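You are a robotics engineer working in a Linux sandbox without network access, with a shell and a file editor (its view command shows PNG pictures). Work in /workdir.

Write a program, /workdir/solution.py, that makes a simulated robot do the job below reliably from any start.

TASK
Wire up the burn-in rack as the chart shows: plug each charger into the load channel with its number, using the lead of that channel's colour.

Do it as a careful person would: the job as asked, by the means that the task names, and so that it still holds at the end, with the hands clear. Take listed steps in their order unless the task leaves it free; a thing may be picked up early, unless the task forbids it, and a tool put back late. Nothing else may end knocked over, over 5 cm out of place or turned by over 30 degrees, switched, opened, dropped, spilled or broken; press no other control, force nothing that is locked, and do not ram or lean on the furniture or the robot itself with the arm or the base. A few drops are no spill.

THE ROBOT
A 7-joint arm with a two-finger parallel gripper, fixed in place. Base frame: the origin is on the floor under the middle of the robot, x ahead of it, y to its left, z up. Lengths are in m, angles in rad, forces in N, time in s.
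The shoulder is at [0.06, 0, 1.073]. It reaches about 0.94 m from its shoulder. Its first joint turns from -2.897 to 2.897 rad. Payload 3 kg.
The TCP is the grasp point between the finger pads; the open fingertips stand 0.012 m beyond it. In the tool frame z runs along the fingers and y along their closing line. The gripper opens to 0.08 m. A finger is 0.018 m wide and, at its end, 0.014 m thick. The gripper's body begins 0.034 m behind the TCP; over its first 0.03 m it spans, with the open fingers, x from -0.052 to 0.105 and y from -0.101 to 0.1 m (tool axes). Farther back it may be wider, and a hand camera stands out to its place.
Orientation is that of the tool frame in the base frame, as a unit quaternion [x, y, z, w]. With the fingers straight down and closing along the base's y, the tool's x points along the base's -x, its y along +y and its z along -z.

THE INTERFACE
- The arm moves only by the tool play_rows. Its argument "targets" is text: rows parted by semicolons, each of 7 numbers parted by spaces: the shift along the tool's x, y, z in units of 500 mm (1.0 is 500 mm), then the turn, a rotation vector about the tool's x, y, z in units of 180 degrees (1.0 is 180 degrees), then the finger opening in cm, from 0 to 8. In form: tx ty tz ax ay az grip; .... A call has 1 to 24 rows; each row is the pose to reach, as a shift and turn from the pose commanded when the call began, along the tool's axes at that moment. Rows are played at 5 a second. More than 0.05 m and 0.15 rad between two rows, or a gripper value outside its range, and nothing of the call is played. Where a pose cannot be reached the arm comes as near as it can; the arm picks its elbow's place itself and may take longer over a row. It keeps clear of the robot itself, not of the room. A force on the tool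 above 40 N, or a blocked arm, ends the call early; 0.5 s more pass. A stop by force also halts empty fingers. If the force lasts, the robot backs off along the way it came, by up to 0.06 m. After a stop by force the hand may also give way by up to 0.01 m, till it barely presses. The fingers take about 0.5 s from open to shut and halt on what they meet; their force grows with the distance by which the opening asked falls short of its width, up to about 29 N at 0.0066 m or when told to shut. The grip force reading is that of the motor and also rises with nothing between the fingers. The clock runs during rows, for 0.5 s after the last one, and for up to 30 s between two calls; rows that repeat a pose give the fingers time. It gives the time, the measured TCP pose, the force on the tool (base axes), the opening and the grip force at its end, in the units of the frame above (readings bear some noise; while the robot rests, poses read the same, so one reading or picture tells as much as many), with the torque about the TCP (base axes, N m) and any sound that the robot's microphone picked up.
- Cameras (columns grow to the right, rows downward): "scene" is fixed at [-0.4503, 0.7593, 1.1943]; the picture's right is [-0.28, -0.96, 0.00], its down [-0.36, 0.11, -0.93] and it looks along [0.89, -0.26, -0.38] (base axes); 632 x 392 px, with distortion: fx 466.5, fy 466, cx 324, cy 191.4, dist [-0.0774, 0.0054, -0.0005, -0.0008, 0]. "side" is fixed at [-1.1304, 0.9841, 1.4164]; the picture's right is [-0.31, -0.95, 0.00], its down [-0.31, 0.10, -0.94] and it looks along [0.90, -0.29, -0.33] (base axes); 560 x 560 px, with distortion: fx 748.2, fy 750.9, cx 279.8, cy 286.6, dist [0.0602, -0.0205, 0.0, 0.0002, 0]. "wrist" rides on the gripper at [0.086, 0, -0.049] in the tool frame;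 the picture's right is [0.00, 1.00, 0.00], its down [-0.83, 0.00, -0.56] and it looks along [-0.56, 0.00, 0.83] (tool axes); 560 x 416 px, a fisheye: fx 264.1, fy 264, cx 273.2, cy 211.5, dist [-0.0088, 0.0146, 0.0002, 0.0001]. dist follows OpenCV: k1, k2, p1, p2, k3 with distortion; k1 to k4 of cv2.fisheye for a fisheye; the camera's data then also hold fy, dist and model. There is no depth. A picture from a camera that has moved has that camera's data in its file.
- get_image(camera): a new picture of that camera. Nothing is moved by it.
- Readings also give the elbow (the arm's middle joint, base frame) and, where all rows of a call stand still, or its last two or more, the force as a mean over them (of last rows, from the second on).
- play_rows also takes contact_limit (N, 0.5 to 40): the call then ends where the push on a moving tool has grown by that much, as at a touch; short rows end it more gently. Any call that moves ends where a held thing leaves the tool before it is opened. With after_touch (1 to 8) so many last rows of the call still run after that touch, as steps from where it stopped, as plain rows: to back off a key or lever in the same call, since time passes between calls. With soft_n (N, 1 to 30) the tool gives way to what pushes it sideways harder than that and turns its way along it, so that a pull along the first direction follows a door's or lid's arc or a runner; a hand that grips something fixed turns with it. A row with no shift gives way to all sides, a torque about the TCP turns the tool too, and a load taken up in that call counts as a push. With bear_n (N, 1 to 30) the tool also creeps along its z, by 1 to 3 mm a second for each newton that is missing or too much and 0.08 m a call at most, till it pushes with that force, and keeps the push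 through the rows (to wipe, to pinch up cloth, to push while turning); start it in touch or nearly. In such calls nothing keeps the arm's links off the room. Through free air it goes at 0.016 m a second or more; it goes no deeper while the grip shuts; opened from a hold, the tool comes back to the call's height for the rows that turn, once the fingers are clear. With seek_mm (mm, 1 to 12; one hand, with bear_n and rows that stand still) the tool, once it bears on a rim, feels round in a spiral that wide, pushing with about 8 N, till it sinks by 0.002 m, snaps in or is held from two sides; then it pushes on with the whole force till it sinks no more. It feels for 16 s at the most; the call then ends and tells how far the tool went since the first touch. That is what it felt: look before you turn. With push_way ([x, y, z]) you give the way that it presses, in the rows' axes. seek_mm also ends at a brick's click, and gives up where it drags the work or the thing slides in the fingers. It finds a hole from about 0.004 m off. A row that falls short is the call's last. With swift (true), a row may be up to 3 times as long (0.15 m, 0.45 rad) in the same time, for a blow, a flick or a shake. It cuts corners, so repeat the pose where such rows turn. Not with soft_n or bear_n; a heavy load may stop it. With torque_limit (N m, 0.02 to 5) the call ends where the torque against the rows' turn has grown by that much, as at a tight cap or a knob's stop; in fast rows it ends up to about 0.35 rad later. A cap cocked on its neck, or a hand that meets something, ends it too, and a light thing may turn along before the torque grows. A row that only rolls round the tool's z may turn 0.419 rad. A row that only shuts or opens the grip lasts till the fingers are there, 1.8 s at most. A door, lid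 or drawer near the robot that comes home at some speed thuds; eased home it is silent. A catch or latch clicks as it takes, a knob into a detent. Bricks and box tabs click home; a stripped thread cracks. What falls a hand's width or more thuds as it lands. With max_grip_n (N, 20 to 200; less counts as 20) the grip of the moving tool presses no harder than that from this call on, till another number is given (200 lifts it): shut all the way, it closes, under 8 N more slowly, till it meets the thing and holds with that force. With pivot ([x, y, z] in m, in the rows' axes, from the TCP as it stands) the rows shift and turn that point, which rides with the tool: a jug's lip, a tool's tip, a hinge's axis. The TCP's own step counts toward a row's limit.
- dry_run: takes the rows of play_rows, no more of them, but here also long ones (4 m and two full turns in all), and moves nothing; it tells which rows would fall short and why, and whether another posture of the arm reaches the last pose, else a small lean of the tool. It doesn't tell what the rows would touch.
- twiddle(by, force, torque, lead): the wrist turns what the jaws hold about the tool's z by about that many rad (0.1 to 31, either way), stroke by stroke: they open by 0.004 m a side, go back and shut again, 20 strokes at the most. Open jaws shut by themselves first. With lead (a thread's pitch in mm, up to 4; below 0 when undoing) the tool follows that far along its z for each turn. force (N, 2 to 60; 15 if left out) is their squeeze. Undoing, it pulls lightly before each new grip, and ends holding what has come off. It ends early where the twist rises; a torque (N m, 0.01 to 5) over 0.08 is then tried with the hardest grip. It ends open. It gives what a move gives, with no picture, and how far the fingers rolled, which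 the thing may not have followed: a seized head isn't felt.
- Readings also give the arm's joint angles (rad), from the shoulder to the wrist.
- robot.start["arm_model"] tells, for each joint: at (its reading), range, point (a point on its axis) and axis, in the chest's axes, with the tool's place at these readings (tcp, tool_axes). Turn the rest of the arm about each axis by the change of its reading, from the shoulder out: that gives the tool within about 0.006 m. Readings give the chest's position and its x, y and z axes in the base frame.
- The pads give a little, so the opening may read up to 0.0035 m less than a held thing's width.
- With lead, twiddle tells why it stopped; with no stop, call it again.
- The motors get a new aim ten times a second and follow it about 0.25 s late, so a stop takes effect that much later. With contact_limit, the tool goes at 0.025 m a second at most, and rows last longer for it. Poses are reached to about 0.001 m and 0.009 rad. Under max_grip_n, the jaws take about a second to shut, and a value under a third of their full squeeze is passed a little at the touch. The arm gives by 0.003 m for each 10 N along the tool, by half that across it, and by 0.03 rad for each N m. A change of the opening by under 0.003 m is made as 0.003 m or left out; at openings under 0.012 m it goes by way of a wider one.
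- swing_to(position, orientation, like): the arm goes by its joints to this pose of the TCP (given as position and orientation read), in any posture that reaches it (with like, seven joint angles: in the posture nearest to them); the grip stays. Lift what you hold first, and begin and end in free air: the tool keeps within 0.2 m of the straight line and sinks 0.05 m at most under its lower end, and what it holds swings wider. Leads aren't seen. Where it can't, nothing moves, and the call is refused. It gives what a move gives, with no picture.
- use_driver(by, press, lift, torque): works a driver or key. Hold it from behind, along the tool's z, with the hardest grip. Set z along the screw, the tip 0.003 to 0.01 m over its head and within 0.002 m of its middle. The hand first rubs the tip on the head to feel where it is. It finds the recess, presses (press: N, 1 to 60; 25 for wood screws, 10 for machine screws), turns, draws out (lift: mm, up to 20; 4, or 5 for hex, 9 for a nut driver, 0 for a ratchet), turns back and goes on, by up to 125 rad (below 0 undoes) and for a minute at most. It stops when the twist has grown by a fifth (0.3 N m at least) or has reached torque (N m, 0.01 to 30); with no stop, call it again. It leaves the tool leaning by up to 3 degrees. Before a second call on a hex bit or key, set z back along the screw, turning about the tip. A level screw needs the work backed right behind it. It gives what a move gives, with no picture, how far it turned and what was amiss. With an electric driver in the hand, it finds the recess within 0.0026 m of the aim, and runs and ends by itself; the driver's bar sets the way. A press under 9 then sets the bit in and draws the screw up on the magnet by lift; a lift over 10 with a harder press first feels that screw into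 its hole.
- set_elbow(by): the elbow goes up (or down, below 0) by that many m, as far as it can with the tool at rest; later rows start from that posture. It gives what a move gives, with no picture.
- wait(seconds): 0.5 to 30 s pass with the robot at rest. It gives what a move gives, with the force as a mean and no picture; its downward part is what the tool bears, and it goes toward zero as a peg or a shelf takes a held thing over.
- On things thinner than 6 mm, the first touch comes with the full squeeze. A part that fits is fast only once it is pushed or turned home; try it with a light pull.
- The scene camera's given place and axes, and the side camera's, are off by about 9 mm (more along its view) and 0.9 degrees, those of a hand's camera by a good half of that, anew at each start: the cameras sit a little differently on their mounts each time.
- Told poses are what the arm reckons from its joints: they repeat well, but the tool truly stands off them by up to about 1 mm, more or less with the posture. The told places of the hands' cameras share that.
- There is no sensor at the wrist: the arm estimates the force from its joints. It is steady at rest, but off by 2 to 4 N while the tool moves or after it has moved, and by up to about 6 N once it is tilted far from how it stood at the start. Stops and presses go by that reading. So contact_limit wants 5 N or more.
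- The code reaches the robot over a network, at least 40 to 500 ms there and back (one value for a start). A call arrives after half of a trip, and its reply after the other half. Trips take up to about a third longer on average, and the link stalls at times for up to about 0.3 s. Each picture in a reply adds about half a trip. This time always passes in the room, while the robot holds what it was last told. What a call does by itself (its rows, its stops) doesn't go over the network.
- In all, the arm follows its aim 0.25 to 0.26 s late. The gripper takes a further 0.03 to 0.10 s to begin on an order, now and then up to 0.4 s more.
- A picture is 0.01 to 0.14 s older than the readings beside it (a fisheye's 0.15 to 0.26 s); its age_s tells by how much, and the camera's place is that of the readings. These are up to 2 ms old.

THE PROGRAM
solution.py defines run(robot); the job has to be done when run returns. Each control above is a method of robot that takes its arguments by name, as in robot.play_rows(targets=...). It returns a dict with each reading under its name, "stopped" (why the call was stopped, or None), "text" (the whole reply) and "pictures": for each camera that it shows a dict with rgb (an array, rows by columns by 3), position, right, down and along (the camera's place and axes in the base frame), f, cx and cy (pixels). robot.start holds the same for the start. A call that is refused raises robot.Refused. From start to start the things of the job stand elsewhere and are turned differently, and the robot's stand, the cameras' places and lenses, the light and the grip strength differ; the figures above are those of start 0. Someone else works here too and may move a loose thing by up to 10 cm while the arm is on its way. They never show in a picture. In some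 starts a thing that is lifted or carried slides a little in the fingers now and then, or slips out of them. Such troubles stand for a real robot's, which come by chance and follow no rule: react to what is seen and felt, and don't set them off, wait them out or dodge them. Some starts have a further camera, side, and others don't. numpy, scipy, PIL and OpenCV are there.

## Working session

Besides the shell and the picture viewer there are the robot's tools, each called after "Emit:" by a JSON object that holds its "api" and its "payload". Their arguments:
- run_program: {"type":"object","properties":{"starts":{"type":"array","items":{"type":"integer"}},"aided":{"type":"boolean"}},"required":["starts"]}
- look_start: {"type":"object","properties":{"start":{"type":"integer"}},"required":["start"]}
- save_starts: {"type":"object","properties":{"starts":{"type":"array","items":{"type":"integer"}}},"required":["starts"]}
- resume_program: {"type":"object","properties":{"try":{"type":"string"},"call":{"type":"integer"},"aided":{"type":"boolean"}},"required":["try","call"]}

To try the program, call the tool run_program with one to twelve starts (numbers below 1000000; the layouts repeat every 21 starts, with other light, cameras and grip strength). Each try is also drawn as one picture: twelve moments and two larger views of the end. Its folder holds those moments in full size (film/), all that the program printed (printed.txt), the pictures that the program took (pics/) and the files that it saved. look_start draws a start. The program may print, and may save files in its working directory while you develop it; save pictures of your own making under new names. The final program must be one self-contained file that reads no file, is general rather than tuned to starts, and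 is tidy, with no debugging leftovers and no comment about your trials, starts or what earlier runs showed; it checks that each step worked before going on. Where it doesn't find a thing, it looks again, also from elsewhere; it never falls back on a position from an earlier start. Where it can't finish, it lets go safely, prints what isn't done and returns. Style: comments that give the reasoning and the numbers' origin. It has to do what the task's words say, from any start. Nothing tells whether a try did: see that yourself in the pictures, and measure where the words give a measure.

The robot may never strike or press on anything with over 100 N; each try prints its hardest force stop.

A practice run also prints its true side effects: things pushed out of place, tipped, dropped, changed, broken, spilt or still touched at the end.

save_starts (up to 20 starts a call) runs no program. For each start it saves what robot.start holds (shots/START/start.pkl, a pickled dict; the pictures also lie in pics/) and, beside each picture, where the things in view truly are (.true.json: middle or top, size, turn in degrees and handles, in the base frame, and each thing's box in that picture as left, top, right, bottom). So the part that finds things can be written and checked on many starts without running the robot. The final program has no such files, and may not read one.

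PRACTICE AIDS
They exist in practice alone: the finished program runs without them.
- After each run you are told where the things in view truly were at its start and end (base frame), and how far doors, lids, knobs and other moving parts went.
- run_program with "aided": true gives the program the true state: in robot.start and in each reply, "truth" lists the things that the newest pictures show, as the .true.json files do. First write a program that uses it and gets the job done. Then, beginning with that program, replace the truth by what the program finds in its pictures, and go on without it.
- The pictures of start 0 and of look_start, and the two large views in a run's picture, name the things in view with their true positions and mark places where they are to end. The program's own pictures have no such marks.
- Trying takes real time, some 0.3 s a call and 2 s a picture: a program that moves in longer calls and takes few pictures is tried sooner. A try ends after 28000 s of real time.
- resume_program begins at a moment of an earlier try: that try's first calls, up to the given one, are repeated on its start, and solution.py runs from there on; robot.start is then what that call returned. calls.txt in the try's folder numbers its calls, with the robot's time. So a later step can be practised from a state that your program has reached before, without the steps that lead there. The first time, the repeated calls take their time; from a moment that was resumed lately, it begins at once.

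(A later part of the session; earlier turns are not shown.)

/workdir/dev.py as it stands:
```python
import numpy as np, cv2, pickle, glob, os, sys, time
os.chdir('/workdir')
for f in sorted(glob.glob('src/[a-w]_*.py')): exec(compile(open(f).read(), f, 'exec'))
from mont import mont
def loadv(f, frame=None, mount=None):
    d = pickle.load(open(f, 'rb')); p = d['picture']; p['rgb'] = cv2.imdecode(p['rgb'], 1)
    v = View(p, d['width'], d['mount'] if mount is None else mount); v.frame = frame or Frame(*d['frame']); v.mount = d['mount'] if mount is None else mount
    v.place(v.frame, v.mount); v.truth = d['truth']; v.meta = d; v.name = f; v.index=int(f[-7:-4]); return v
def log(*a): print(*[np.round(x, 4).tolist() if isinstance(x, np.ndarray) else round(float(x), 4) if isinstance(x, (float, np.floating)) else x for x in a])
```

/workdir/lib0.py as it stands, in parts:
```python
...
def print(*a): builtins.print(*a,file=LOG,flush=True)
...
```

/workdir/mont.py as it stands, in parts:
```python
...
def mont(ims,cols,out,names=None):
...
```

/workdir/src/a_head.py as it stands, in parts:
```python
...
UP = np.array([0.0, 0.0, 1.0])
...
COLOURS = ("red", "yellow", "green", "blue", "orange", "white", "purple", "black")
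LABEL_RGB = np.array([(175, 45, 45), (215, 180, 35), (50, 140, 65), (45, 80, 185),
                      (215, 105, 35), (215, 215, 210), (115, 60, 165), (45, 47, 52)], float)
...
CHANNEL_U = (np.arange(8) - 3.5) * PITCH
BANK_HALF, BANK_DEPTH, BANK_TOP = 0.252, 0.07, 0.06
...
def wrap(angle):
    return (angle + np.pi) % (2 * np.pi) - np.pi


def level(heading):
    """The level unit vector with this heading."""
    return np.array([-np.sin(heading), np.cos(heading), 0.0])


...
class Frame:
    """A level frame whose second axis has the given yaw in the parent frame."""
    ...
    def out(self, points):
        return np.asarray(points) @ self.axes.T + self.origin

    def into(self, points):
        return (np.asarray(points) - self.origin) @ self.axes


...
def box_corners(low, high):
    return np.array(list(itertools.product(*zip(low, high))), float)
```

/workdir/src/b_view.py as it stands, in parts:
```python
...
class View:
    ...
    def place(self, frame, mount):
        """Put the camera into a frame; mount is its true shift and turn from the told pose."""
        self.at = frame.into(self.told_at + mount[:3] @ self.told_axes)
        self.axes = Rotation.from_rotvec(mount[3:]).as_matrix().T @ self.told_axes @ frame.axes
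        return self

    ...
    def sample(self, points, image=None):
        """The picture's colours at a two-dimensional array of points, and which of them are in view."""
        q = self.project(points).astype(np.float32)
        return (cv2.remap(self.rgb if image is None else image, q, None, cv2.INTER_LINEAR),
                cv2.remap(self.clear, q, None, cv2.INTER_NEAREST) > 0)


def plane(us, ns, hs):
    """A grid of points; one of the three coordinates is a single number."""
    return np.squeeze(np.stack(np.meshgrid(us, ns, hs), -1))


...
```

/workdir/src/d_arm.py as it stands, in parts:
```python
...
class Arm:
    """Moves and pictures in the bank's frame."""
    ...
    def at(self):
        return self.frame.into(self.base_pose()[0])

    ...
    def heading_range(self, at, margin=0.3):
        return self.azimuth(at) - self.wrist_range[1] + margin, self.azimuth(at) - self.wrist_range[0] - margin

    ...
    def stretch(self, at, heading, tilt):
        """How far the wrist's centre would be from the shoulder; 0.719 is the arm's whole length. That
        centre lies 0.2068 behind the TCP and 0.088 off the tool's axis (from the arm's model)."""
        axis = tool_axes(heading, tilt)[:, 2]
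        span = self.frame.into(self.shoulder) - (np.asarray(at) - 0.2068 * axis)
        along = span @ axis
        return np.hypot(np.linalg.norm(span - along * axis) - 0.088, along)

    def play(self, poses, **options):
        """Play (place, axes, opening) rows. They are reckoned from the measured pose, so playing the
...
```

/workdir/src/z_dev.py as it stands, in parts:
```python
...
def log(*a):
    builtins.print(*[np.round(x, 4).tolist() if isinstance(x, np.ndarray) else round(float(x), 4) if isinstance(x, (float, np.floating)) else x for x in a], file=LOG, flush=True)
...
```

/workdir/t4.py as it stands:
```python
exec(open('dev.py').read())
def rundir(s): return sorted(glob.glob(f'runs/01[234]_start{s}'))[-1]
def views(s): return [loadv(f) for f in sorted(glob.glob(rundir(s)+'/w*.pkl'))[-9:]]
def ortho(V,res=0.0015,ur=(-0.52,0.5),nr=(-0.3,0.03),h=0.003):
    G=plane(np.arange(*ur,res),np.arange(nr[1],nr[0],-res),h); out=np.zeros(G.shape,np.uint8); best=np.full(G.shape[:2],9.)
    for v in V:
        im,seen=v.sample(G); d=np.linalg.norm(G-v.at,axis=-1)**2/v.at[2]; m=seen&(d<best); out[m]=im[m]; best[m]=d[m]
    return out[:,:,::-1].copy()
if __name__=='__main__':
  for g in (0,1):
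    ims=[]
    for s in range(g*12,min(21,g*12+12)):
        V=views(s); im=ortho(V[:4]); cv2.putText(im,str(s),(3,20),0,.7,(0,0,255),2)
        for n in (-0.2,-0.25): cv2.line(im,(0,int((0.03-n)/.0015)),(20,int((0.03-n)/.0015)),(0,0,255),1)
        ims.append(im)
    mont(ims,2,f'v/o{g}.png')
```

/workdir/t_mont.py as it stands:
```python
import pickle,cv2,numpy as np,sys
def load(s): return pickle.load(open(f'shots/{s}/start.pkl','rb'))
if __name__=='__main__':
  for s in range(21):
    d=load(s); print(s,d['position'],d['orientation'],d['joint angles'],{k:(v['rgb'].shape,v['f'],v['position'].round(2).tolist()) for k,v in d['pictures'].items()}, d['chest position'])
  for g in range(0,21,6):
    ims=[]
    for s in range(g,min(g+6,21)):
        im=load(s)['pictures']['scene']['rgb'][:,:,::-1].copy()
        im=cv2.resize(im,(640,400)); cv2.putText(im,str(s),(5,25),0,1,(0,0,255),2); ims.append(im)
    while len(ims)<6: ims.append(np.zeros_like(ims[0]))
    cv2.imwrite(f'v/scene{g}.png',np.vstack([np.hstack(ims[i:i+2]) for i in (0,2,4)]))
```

View /workdir/v/o0.png

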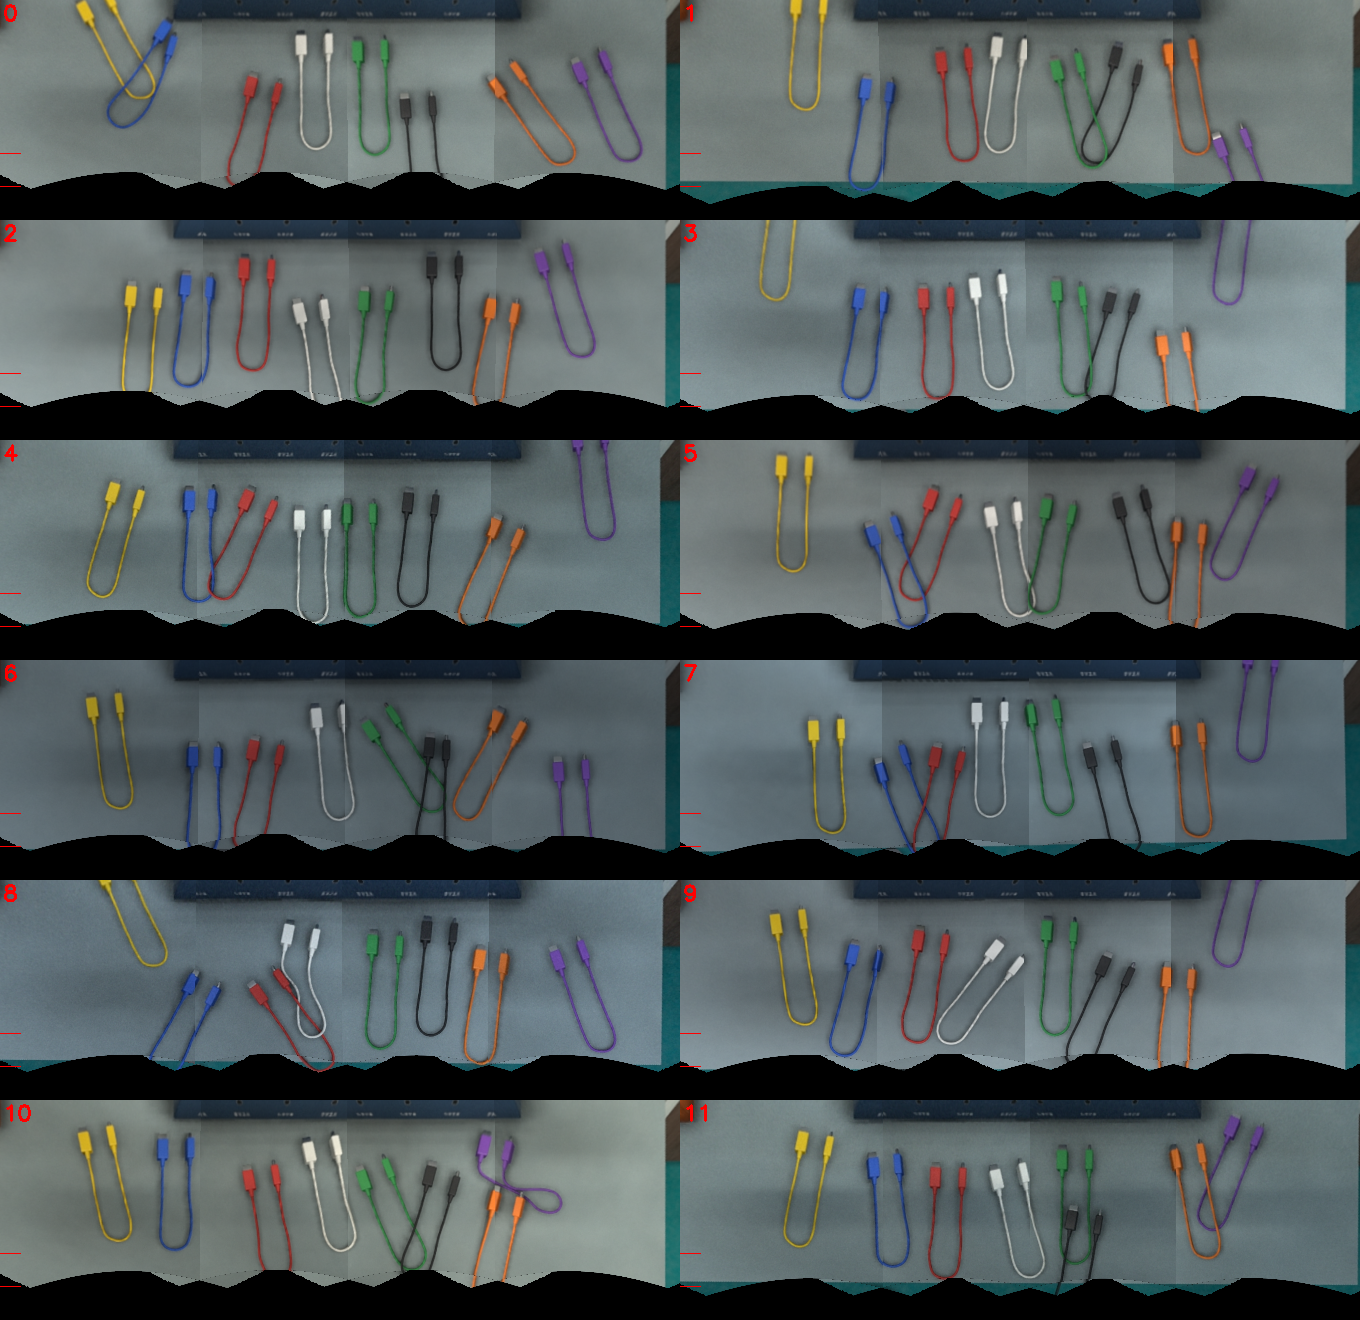

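View /workdir/v/o1.png

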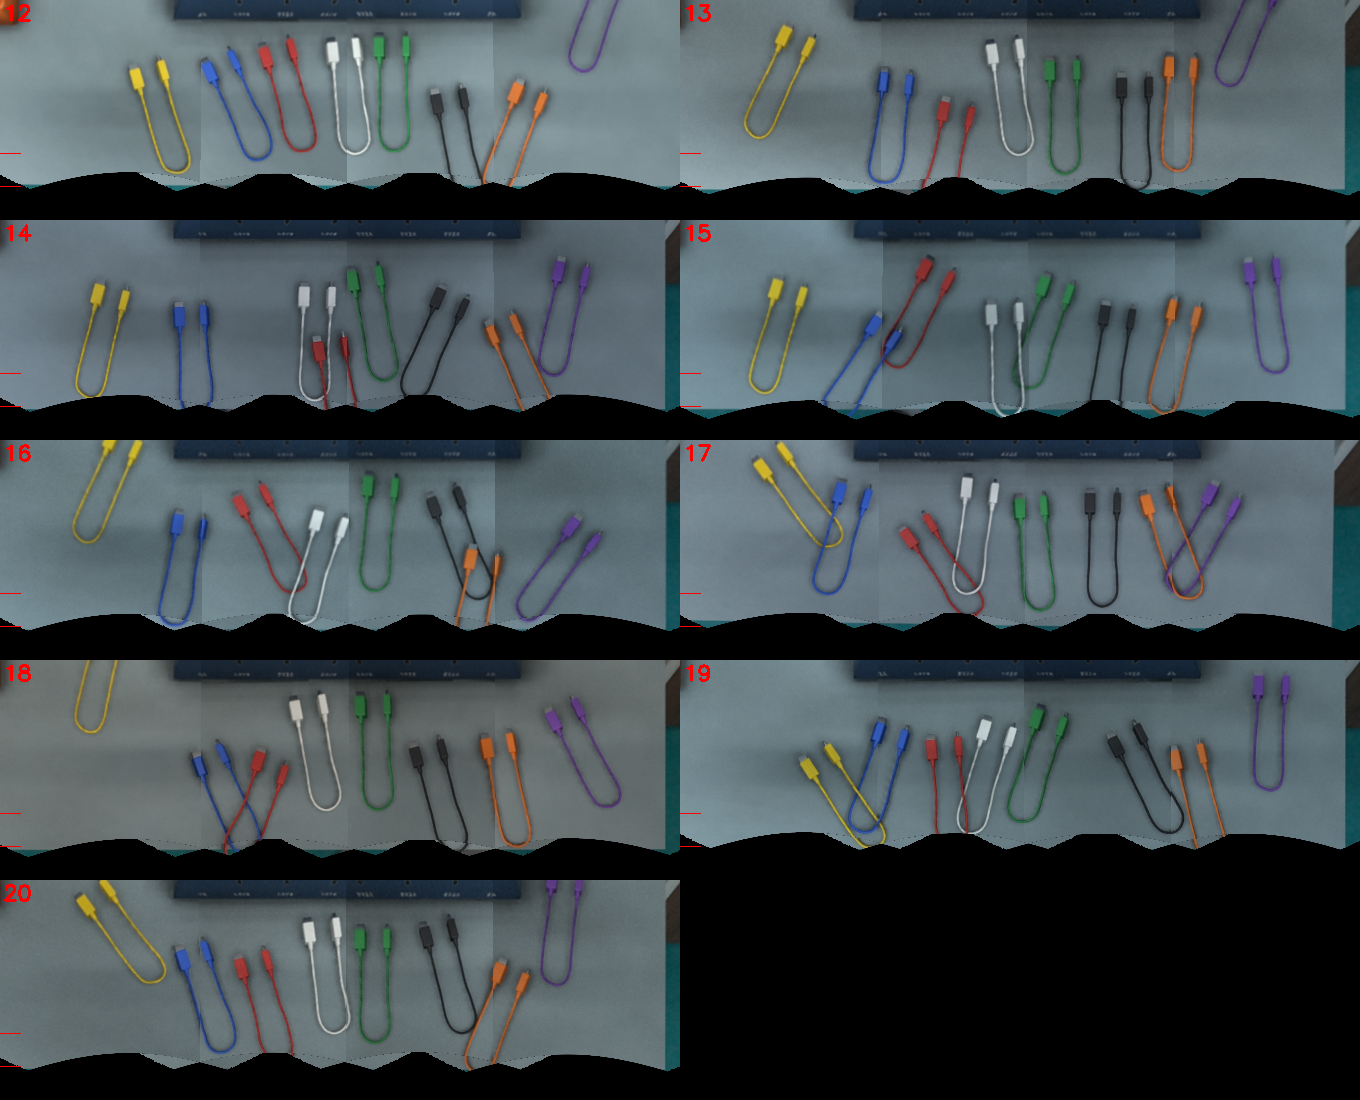

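```bash
cd /workdir && cat > t5.py <<'EOF'
exec(open('t4.py').read().split("if __name__")[0])
from t_mont import load
class R: pass
for s in range(21):
    r=R(); r.start=load(s); a=Arm(r)
    vals=eval(open(rundir(s)+'/log.txt').readline().split(']')[0]+']'); a.frame=Frame(*vals[6:10]); ch=Frame(*vals[10:])
    def need(p,h,lim=0.71):
        for t in np.arange(0,0.7,0.01):
            if a.stretch(p,h,t)<=lim: return round(t,2)
        return 9
    tr=json.load(open(glob.glob(f'shots/{s}/pics/*scene*.true.json')[0])) if (json:=__import__('json')) else 0
    y=[t for t in tr['things'] if t['name']=='yellow flat plug']
    ty=need(a.frame.into(y[0]['centre'])+UP*0.01,np.radians(y[0]['yaw']+90)-a.frame.yaw) if y else None
    print(s,'ports',[float(need(ch.out((u,-0.012,0.121)),0)) for u in CHANNEL_U[[0,1,2,3,7]]],'sock',[float(need(np.array((u,-0.011,0.04)),0)) for u in CHANNEL_U[[0,1,7]]],'Y',ty,'maxhead',[round(np.degrees(a.heading_range(np.array((u+.02,-.19,0)),0)[1])) for u in CHANNEL_U[[0,3,5,7]]])
EOF
python3 t5.py
```

```text
0 ports [0.14, 0.0, 0.0, 0.0, 0.0] sock [0.0, 0.0, 0.0] Y 0.31 maxhead [245, 226, 212, 196]
1 ports [0.42, 0.22, 0.08, 0.0, 0.0] sock [0.0, 0.0, 0.0] Y 9 maxhead [248, 233, 219, 204]
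2 ports [0.04, 0.0, 0.0, 0.0, 0.0] sock [0.0, 0.0, 0.0] Y 0.0 maxhead [262, 248, 234, 216]
3 ports [0.0, 0.0, 0.0, 0.0, 0.0] sock [0.0, 0.0, 0.0] Y 0.38 maxhead [250, 230, 213, 195]
4 ports [0.0, 0.0, 0.0, 0.0, 0.0] sock [0.0, 0.0, 0.0] Y 0.0 maxhead [252, 234, 218, 200]
5 ports [0.0, 0.0, 0.0, 0.0, 0.0] sock [0.0, 0.0, 0.0] Y 0.11 maxhead [252, 234, 219, 201]
6 ports [0.0, 0.0, 0.0, 0.0, 0.0] sock [0.0, 0.0, 0.0] Y 0.0 maxhead [256, 237, 220, 200]
7 ports [0.2, 0.03, 0.0, 0.0, 0.0] sock [0.0, 0.0, 0.0] Y 0.0 maxhead [250, 233, 219, 203]
8 ports [0.0, 0.0, 0.0, 0.0, 0.0] sock [0.0, 0.0, 0.0] Y 0.0 maxhead [243, 221, 203, 187]
9 ports [0.0, 0.0, 0.0, 0.0, 0.0] sock [0.0, 0.0, 0.0] Y 0.34 maxhead [264, 251, 237, 218]
10 ports [0.0, 0.0, 0.0, 0.0, 0.0] sock [0.0, 0.0, 0.0] Y 0.0 maxhead [248, 228, 212, 195]
11 ports [0.06, 0.0, 0.0, 0.0, 0.0] sock [0.0, 0.0, 0.0] Y 0.0 maxhead [247, 229, 214, 198]
12 ports [0.0, 0.0, 0.0, 0.0, 0.0] sock [0.0, 0.0, 0.0] Y 0.0 maxhead [254, 238, 222, 205]
13 ports [0.1, 0.0, 0.0, 0.0, 0.0] sock [0.0, 0.0, 0.0] Y 9 maxhead [256, 240, 225, 208]
14 ports [0.0, 0.0, 0.0, 0.0, 0.0] sock [0.0, 0.0, 0.0] Y 0.0 maxhead [259, 243, 228, 208]
15 ports [0.0, 0.0, 0.0, 0.0, 0.0] sock [0.0, 0.0, 0.0] Y 0.0 maxhead [259, 243, 227, 208]
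16 ports [0.0, 0.0, 0.0, 0.0, 0.0] sock [0.0, 0.0, 0.0] Y 9 maxhead [252, 234, 219, 201]
17 ports [0.06, 0.0, 0.0, 0.0, 0.0] sock [0.0, 0.0, 0.0] Y 0.07 maxhead [243, 223, 208, 193]
18 ports [0.0, 0.0, 0.0, 0.0, 0.05] sock [0.0, 0.0, 0.0] Y 0.0 maxhead [206, 182, 170, 161]
19 ports [0.0, 0.0, 0.0, 0.0, 0.0] sock [0.0, 0.0, 0.0] Y 0.0 maxhead [261, 245, 230, 210]
20 ports [0.25, 0.07, 0.0, 0.0, 0.0] sock [0.0, 0.0, 0.0] Y 0.53 maxhead [250, 233, 219, 204]
```

```bash
cd /workdir && cat > t6.py <<'EOF'
exec(open('t4.py').read().split("if __name__")[0])
ims=[]
for s in range(21):
    fs=sorted(glob.glob(rundir(s)+'/w*.pkl')); v=loadv(fs[-18])
    vals=eval(open(rundir(s)+'/log.txt').readline().split(']')[0]+']'); v.place(Frame(*vals[6:10]),np.array(vals[:6])); ch=Frame(*vals[10:])
    a,_=v.sample(ch.out(plane(np.arange(-.3,.3,.001),np.arange(0.07,-0.02,-.001),0.124)))
    ims.append(a[:,:,::-1].copy())
mont(ims,2,'v/a.png',[str(i) for i in range(21)])
EOF
python3 t6.py
```

```text
(no output)
```

View /workdir/v/a.png

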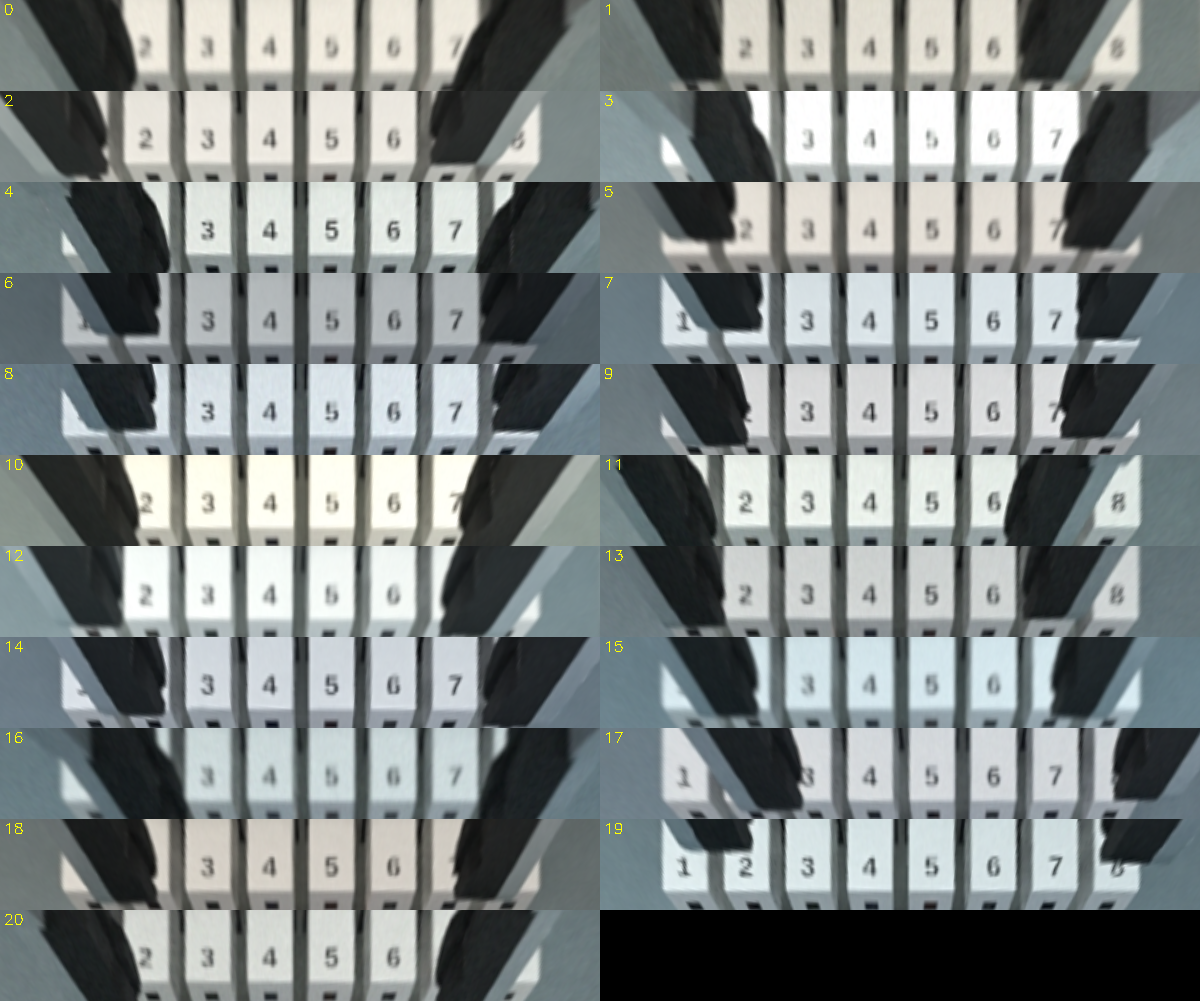

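```bash
cd /workdir && cat > t7.py <<'EOF'
exec(open('t4.py').read().split("if __name__")[0])
pts=[]
for s in range(21):
  for v in views(s)[:9]:
    u0=v.at[0]
    G=plane(np.arange(max(-.45,u0-.15),min(.45,u0+.15),.001),np.arange(-0.2,-0.02,.001),0.005); im,seen=v.sample(G)
    small=cv2.resize(im,None,fx=.25,fy=.25,interpolation=cv2.INTER_AREA); ss=cv2.resize(seen.astype(np.uint8),small.shape[1::-1],interpolation=cv2.INTER_NEAREST)
    small[cv2.erode(ss,np.ones((3,3)))==0]=np.median(im[seen],0)
    bg=cv2.resize(cv2.medianBlur(small,17),im.shape[1::-1])
    rel=np.log((im+4.)/(bg+4.))
    m=(np.linalg.norm(rel,axis=-1)>0.4)&seen
    m=cv2.erode(m.astype(np.uint8),cv2.getStructuringElement(cv2.MORPH_ELLIPSE,(9,9)),borderValue=0)
    n,lab=cv2.connectedComponents(m)
    for i in range(1,n):
        if (lab==i).sum()>30: pts.append(np.r_[s,np.median(im[lab==i]/bg[lab==i],0),np.median(bg[lab==i],0)])
P=np.array(pts); np.save('v/cols.npy',P)
L=np.log(P[:,1:4]+.03); F=np.c_[L[:,0]-L[:,1],L[:,2]-(L[:,0]+L[:,1])/2,L.mean(1)]
im=np.full((800,1500,3),128,np.uint8)
for f,p in zip(F,P):
    c=tuple(int(x) for x in np.clip(p[1:4][::-1]*130,0,255))
    cv2.circle(im,(int(350+f[0]*200),int(400-f[1]*200)),2,c,-1); cv2.circle(im,(int(1100+f[1]*200),int(400-f[2]*200)),2,c,-1)
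for x in (350,1100):
    for k in range(-3,4): cv2.line(im,(x+k*100,395),(x+k*100,405),(0,0,0)); cv2.line(im,(x-5,400+k*100),(x+5,400+k*100),(0,0,0))
cv2.imwrite('v/a.png',im)
from scipy.cluster.vq import kmeans2
init=np.log(LABEL_RGB/np.array([120,132,135])+.03); init=np.c_[init[:,0]-init[:,1],init[:,2]-(init[:,0]+init[:,1])/2,init.mean(1)]
c,l=kmeans2(F,init,minit='matrix')
for k in range(8): print(COLOURS[k],(l==k).sum(),np.median(P[l==k,1:4],0).round(2),np.percentile(P[l==k,1:4],[3,97],axis=0).round(2).tolist())
print(np.percentile(P[:,4:],[0,5,50,95,100],axis=0))
EOF
python3 t7.py
```

```text
red 161 [1.47 0.5  0.44] [[0.73, 0.3, 0.27], [1.73, 0.61, 0.54]]
yellow 60 [1.86 1.44 0.34] [[1.15, 0.91, 0.26], [2.01, 1.56, 0.43]]
green 149 [0.52 1.08 0.63] [[0.28, 0.57, 0.37], [0.63, 1.28, 0.75]]
blue 162 [0.49 0.73 1.37] [[0.31, 0.46, 0.8], [0.63, 0.87, 1.56]]
orange 149 [1.85 0.94 0.41] [[1.18, 0.58, 0.3], [2.05, 1.03, 0.53]]
white 172 [2.03 1.86 1.79] [[1.3, 1.32, 1.32], [2.23, 2.03, 1.97]]
purple 59 [1.02 0.62 1.24] [[0.66, 0.49, 0.78], [1.13, 0.73, 1.38]]
black 175 [0.47 0.43 0.44] [[0.25, 0.25, 0.25], [0.72, 0.65, 0.66]]
[[ 27.  36.  35.]
 [ 68.  78.  79.]
 [ 88.  97. 101.]
 [113. 121. 124.]
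 [136. 141. 140.]]
```

View /workdir/v/a.png

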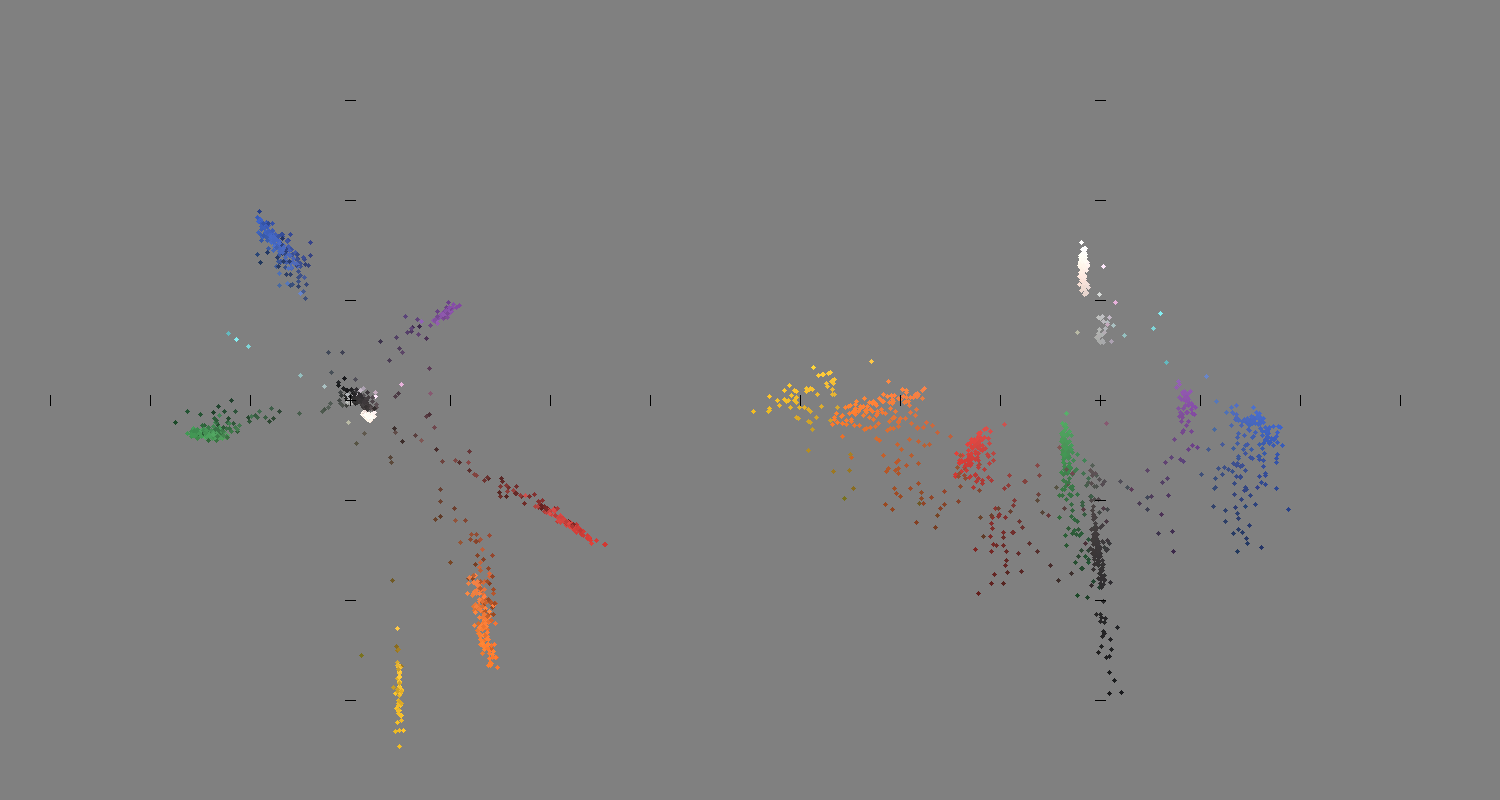

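```bash
cd /workdir && cat > t8.py <<'EOF'
exec(open('t4.py').read().split("if __name__")[0])
ims=[]
for s in (0,3,6,8,10,13,16,19,20):
    v=views(s)[6]; ims.append(cv2.resize(v.rgb[20:290,40:520,::-1],None,fx=1.15,fy=1.15,interpolation=cv2.INTER_CUBIC))
mont(ims,3,'v/a.png')
EOF
python3 t8.py
```

```text
(no output)
```

View /workdir/v/a.png

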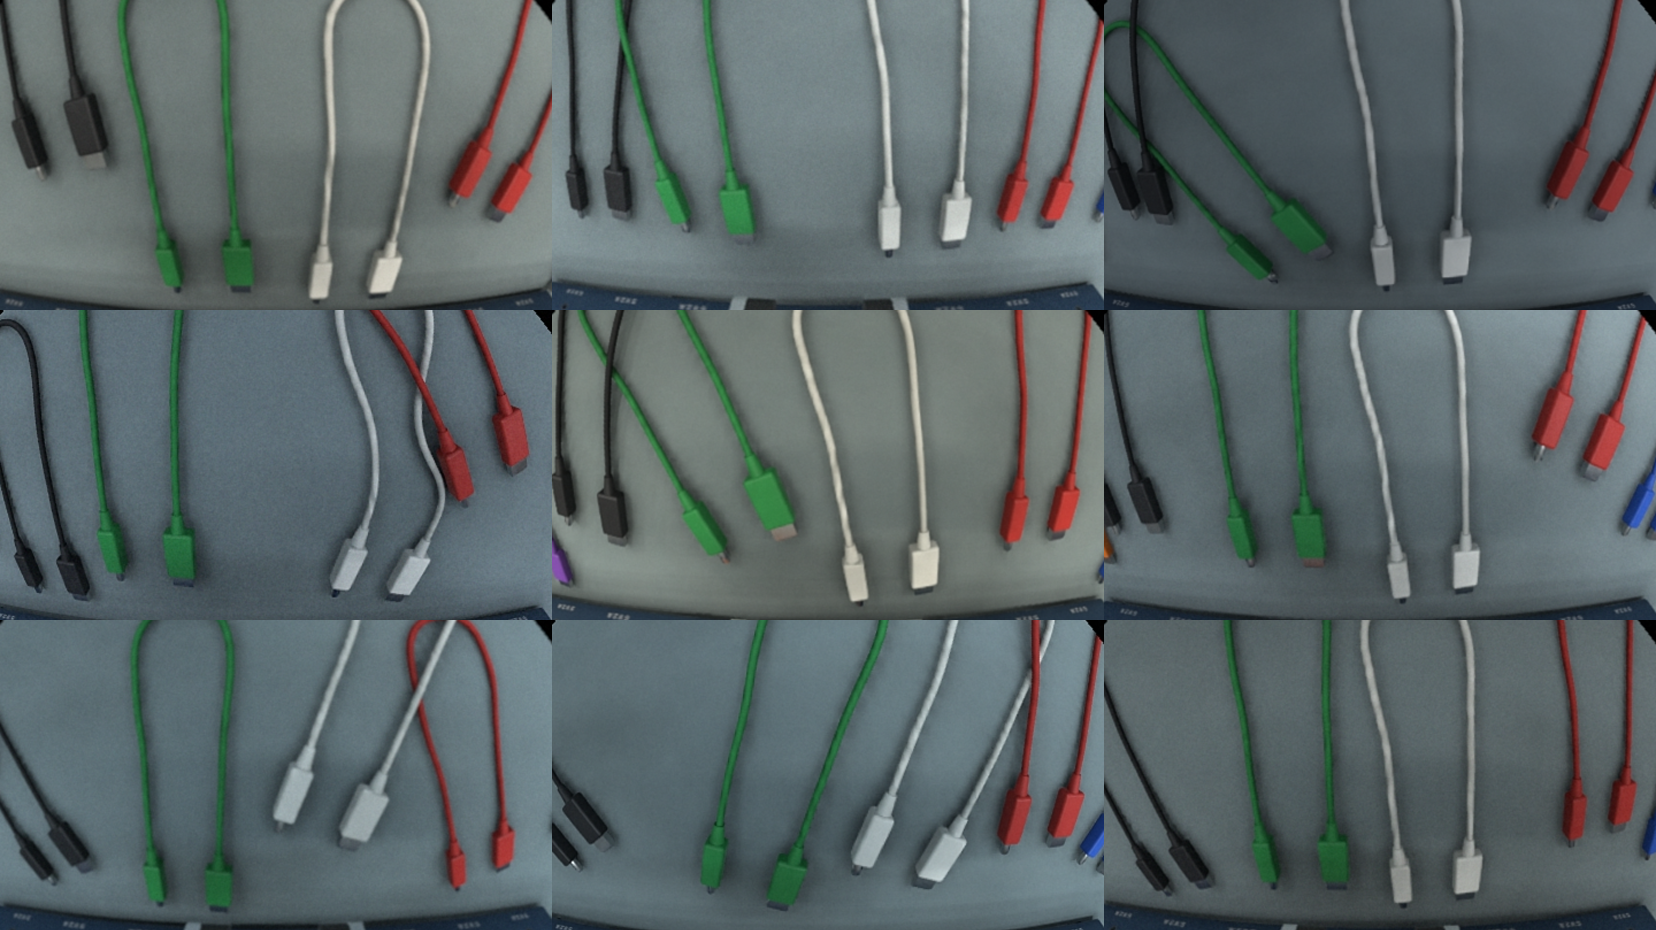

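```bash
cd /workdir && cat > src/c_leads.py <<'EOF'
# ---------------------------------------------------------------- finding the leads

FLAT, BARREL = 0, 1
KINDS = ("flat", "barrel")
WHITE, BLACK, BARE, UNSEEN = 5, 7, 8, 9
# A plug's body is 28 mm long, with 8 mm of metal in front and a 12 mm sleeve behind.
BODY_HALF, METAL = 0.014, 0.008
WIDTH, HEIGHT = (0.016, 0.011), (0.009, 0.011)
# The six hues as multiples of the table's colour beside them, which takes out cast and exposure.
HUES = {0: (1.47, 0.50, 0.44), 1: (1.86, 1.44, 0.34), 2: (0.52, 1.08, 0.63),
        3: (0.49, 0.73, 1.37), 4: (1.85, 0.94, 0.41), 6: (1.02, 0.62, 1.24)}


def disc(size):
    return cv2.getStructuringElement(cv2.MORPH_ELLIPSE, (size, size))


class Plug:
    """A plug's pose: the middle of its body, its heading and its pitch (tip up is positive)."""

    def __init__(self, channel, kind, at, heading, pitch=0.0, misfit=0.0):
        self.channel, self.kind, self.at = channel, kind, np.array(at, float)
        self.heading, self.pitch, self.misfit = heading, pitch, misfit

    @property
    def axes(self):
        """Rows: along, to the left, up."""
        ahead = level(self.heading)
        along = ahead * np.cos(self.pitch) + UP * np.sin(self.pitch)
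        left = np.array([-ahead[1], ahead[0], 0])
        return np.array([along, left, UP * np.cos(self.pitch) - ahead * np.sin(self.pitch)])

    def parts(self):
        """Corner points of the body, of the sleeve with a stub of cord, and of the metal."""
        w, t = WIDTH[self.kind] / 2, HEIGHT[self.kind] / 2
        # A white plug's sides are as bright as the table: only its top stands out.
        low = t - 0.004 if self.channel == WHITE else 0.001 - t
        body = box_corners((-BODY_HALF, -w, low), (BODY_HALF, w, t - 0.0005))
        sleeve = np.r_[box_corners((-BODY_HALF, -0.003, -0.002), (-BODY_HALF, 0.003, 0.002)),
                       box_corners((-0.034, -0.0016, -0.001), (-0.034, 0.0016, 0.001))]
        metal = box_corners((BODY_HALF, 0.001 - w, -t), (BODY_HALF + METAL + 0.002, w - 0.001, 0.003))
        return [self.at + part @ self.axes for part in (body, sleeve, metal)]


class Sheet:
    """A picture redrawn on the table's plane in 1 mm cells, each with the lead whose colour it has."""

    CELL, H = 0.001, 0.005

    def __init__(self, view, low, high):
        self.eye, self.low = view.at, np.array(low, float)
        grid = plane(np.arange(low[0], high[0], self.CELL), np.arange(low[1], high[1], self.CELL), self.H)
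        self.grid = grid[..., :2].astype(np.float32)
        rgb, seen = view.sample(grid)
        for box in fixtures():
            box = box_corners(*box + np.array([[-0.004], [0.004]]) * (1, 1, 0))
            box[:, 2] = np.minimum(box[:, 2], self.eye[2] - 0.02)
            hidden = cv2.convexHull(self.cells(self.cast(box)).astype(np.int32))
            seen &= cv2.fillConvexPoly(np.ones(seen.shape, np.uint8), hidden, 0) > 0
        self.label, self.share = self.classify(rgb, seen)

    @staticmethod
    def classify(rgb, seen):
        """For each cell the likeliest lead, and how much of the cell that lead fills (0 to 1)."""
        if seen.sum() < 100:
            return np.full(seen.shape, UNSEEN, np.uint8), np.zeros(seen.shape, np.float32)
        # The leads fill far less than half of any 7 cm square, so its median is the table.
        small = np.where(seen[..., None], rgb, np.median(rgb[seen][::7], 0).astype(np.uint8))[::4, ::4]
        table = cv2.resize(cv2.medianBlur(np.ascontiguousarray(small), 17), seen.shape[::-1])
        ratio = cv2.GaussianBlur(rgb.astype(np.float32), (0, 0), 0.6) / (table + np.float32(1))
        light = ratio.mean(-1)
        tint = (ratio - light[..., None]) / (light[..., None] + 0.1)
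        hues = np.float32(list(HUES.values()))
        hues = (hues - hues.mean(1)[:, None]) / (hues.mean(1)[:, None] + 0.1)
        size = np.linalg.norm(hues, axis=1)
        along = tint @ (hues / size[:, None]).T
        best = along.argmax(-1)
        label = np.uint8(list(HUES))[best]
        share = np.clip((along.max(-1) / size[best] - 0.45) / 0.4 + 0.5, 0, 1)
        # White is 1.9 times as bright as the table, black 0.45 times; shadows stay above 0.7.
        for grey, fill in ((WHITE, (light - 1.33) / 0.4 + 0.5), (BLACK, (0.63 - light) / 0.2 + 0.5)):
            wins = (share < 0.5) & (fill > share)
            label[wins], share[wins] = grey, np.minimum(fill, 1)[wins]
        label[share <= 0], label[~seen] = BARE, UNSEEN
        return label, share.astype(np.float32)

    def cast(self, points):
        """Where points appear on the sheet."""
        span = points - self.eye
        return (self.eye + span * ((self.H - self.eye[2]) / span[..., 2])[..., None])[..., :2]

    def cells(self, points):
        return (np.asarray(points)[..., :2] - self.low) / self.CELL

    def owners(self):
        return np.where((self.share > 0.5) | (self.label == UNSEEN), self.label, BARE).astype(np.uint8)

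    def lookup(self, image, points, outside):
        q = self.cells(points).astype(np.float32).reshape(1, -1, 2)
        return cv2.remap(image, q, None, cv2.INTER_NEAREST, borderValue=outside).reshape(np.shape(points)[:-1])

    def evidence(self, channel):
        """How much of each cell is this lead's, and whether that is known: another lead may hide it.
        Dark cells count as known, since most of them are shadows."""
        owners = self.owners()
        return self.share * (self.label == channel), (owners == channel) | (owners == BARE) | (owners == BLACK)

    def outside(self, plug, grid):
        """The distance of cells from the plug's outline (negative inside), and from its metal's."""
        gaps = []
        for part in plug.parts():
            hull = cv2.convexHull(self.cast(part).astype(np.float32))[:, 0]
            normals = (np.roll(hull, -1, 0) - hull)[:, ::-1] * np.float32([1, -1])
            normals /= np.linalg.norm(normals, axis=1)[:, None] + 1e-12
            gaps.append((grid @ normals.T - (hull * normals).sum(1)).max(-1))
        return np.minimum(gaps[0], gaps[1]), gaps[2]

    def candidates(self, channel):
        """Rough poses of either plug on each patch of the colour that is thicker than a cord."""
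        share, known = self.evidence(channel)
        vote = cv2.blur((2 * share - 1) * known, (2, 2)).astype(np.float32)
        vote = cv2.copyMakeBorder(vote, 80, 80, 80, 80, cv2.BORDER_CONSTANT, value=0)
        _, _, stats, middles = cv2.connectedComponentsWithStats(np.uint8(cv2.blur(share, (9, 9)) > 0.75))
        offsets = plane(np.arange(-20, 21), np.arange(-20, 21), 0)[..., :2] * 2 * self.CELL
        found = []
        for i in np.argsort(-stats[1:, 4])[:4] + 1:
            if not 12 < stats[i, 4] < 2000:
                continue
            col, row = np.rint(middles[i]).astype(int)
            window = vote[row + 16:row + 145:2, col + 16:col + 145:2]
            for kind in (FLAT, BARREL):
                middle, scores = np.r_[self.grid[row, col], HEIGHT[kind] / 2], []
                headings = np.arange(30) * 2 * np.pi / 30
                for heading in headings:
                    gap = self.outside(Plug(channel, kind, middle, heading), middle[:2] + offsets)[0]
                    template = np.interp(gap, (-0.001, 0.001, 0.003, 0.004), (1, -0.5, -0.5, 0))
                    scores.append(cv2.matchTemplate(window, np.float32(template), cv2.TM_CCORR) / abs(template).sum())
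                scores = np.array(scores)
                for _ in range(2):  # a patch can be two plugs that touch
                    j, y, x = np.unravel_index(scores.argmax(), scores.shape)
                    if scores[j, y, x] > 0.4:
                        found.append(Plug(channel, kind, middle + np.array([x - 12, y - 12, 0]) * 2 * self.CELL,
                                          headings[j]))
                    scores[:, max(y - 4, 0):y + 5, max(x - 4, 0):x + 5] = -1
        return found

    def plugs(self, channel):
        """The lead's plugs that show on this sheet, by kind."""
        found = {}
        for plug in sorted((fit_plug([self], rough) for rough in self.candidates(channel)), key=lambda p: p.misfit):
            if (plug.misfit < 0.42 and plug.kind not in found
                    and all(np.linalg.norm(plug.at - other.at) > 0.011 for other in found.values())):
                found[plug.kind] = plug
        return found


def fit_plug(sheets, rough):
    """Fit the plug's outline to the sheets. Two sheets from different places also give its height and
    pitch, for it may rest on a cord. The misfit is the wrong area as a share of the outline's."""
    samples = []
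    for sheet in sheets:
        share, known = sheet.evidence(rough.channel)
        col, row = np.rint(sheet.cells(rough.at)).astype(int)
        window = np.s_[max(row - 48, 0):max(row + 49, 0), max(col - 48, 0):max(col + 49, 0)]
        gap, metal_gap = sheet.outside(rough, sheet.grid[window])
        near = gap < 0.005
        if rough.channel == BLACK:  # the metal often mirrors something as dark as the plug
            near &= (metal_gap > 0) | (gap < -0.002)
        near &= known[window]
        samples.append((sheet.grid[window][near], share[window][near]))
    scale = np.array([0.001, 0.001, 0.04, 0.001, 0.04])[:3 if len(sheets) == 1 else 5]

    def posed(x):
        du, dn, turn, rise, pitch = np.r_[x * scale, 0, 0][:5]
        at = rough.at * (1, 1, 0) + (du, dn, HEIGHT[rough.kind] / 2 + rise)
        return Plug(rough.channel, rough.kind, at, wrap(rough.heading + turn), pitch)

    def fills(x):
        return [np.clip(0.5 - sheet.outside(posed(x), grid)[0] / 0.0025, 0, 1)
                for sheet, (grid, _) in zip(sheets, samples)]

    def misses(x):
        return np.concatenate([fill - share for fill, (_, share) in zip(fills(x), samples)] + [0.3 * (x - 1e-3)])

    x = least_squares(lambda y: misses(y - 10), np.full(len(scale), 10.0), diff_step=0.005, max_nfev=12,
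                      xtol=1e-3).x - 10
    plug = posed(x)
    wrong, shown = (misses(x)[:-len(x)] ** 2).sum(), sum(fill.sum() for fill in fills(x))
    whole = len(sheets) * (2 * BODY_HALF * WIDTH[plug.kind] + 0.0001) / Sheet.CELL ** 2
    plug.misfit = (wrong + 0.7 * max(whole - shown, 0)) / max(shown, whole)
    return plug


def fixtures():
    """The bank and the chargers' rack as boxes (low and high corner), with room for the rack's play."""
    return (np.array([(-BANK_HALF, 0, 0), (BANK_HALF, BANK_DEPTH, BANK_TOP)]),
            np.array([(-0.3, 0.085, 0), (0.3, 0.35, 0.13)]))


EOF
cat > t9.py <<'EOF'
exec(open('t4.py').read().split("if __name__")[0])
import json
PAL=np.uint8([(40,40,220),(0,220,240),(60,180,40),(230,90,30),(0,130,255),(255,255,255),(200,40,150),(0,0,0),(150,150,150),(90,70,70)])
def draw(sh,plugs=(),sc=1):
    im=PAL[sh.owners()]
    for p in plugs:
        q=sh.cells(p.at+np.array([[-1,-1],[1,-1],[1.6,0],[1,1],[-1,1]])*(BODY_HALF,WIDTH[p.kind]/2)@p.axes[:2])
        cv2.polylines(im,[np.rint(q).astype(np.int32)],True,(255,255,0) if p.kind==0 else (255,0,255),1)
        cv2.putText(im,'',(0,0),0,.3,(0,0,0))
    return im[::-1].copy()
def truths(s,fr):
    tr=json.load(open(glob.glob(f'shots/{s}/pics/*scene*.true.json')[0]))['things']; out={}
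    for t in tr:
        w=t['name'].split()
        if w[-1]=='plug':
            h=np.radians(t['yaw']+90)-fr.yaw; out[COLOURS.index(w[0]),KINDS.index(w[1])]=(fr.into(t['centre'])+level(h)*0.002,h)
    return out
if __name__=='__main__':
  ims=[];E=[]
  for s in map(int,sys.argv[1:]):
    V=views(s)[:4]; T=truths(s,V[0].frame); best={}; t0=time.time(); row=[]
    for v in V[::-1]:
        sh=Sheet(v,(v.at[0]-.17,-.238),(min(v.at[0]+.17,.47),.14)); ps=[]
        for c in range(8):
            for k,p in sh.plugs(c).items():
                ps.append(p); p.cost=p.misfit+abs(p.at[0]-v.at[0])
                if (c,k) not in best or p.cost<best[c,k].cost: best[c,k]=p
        row.append(draw(sh,ps))
    ims.append(np.hstack(row))
    print(s,'n',len(best),'missing',[(c,k) for c in range(8) for k in (0,1) if (c,k) not in best],'misfit',' '.join('%.2f'%best[k].misfit for k in sorted(best)),'t %.1f'%(time.time()-t0))
    for k,(at,h) in T.items():
        if k in best:
            e=(best[k].at-at)@best[k].axes.T*1000; E.append([e[0],e[1],np.degrees(wrap(best[k].heading-h))])
            if abs(e[:2]).max()>3 or abs(E[-1][2])>7: print('   bad',k,np.round(E[-1],1))
  print(np.mean(E,0),np.std(E,0)); mont(ims[:4],1,'v/a.png')
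EOF
python3 t9.py 0 3 6 14
```

```text
0 n 16 missing [] misfit 0.05 0.07 0.04 0.04 0.08 0.07 0.06 0.09 0.05 0.06 0.05 0.07 0.05 0.07 0.07 0.07 t 3.5
3 n 16 missing [] misfit 0.04 0.06 0.04 0.02 0.06 0.05 0.04 0.07 0.06 0.06 0.05 0.08 0.07 0.05 0.05 0.05 t 3.7
6 n 16 missing [] misfit 0.04 0.08 0.05 0.06 0.06 0.06 0.06 0.07 0.05 0.06 0.07 0.10 0.06 0.06 0.14 0.10 t 3.6
14 n 16 missing [] misfit 0.05 0.06 0.04 0.07 0.07 0.06 0.06 0.07 0.04 0.06 0.06 0.09 0.05 0.06 0.05 0.05 t 3.6
[-1.61632244  0.15457877  0.24775586] [0.67754943 0.59743127 0.59146619]
```

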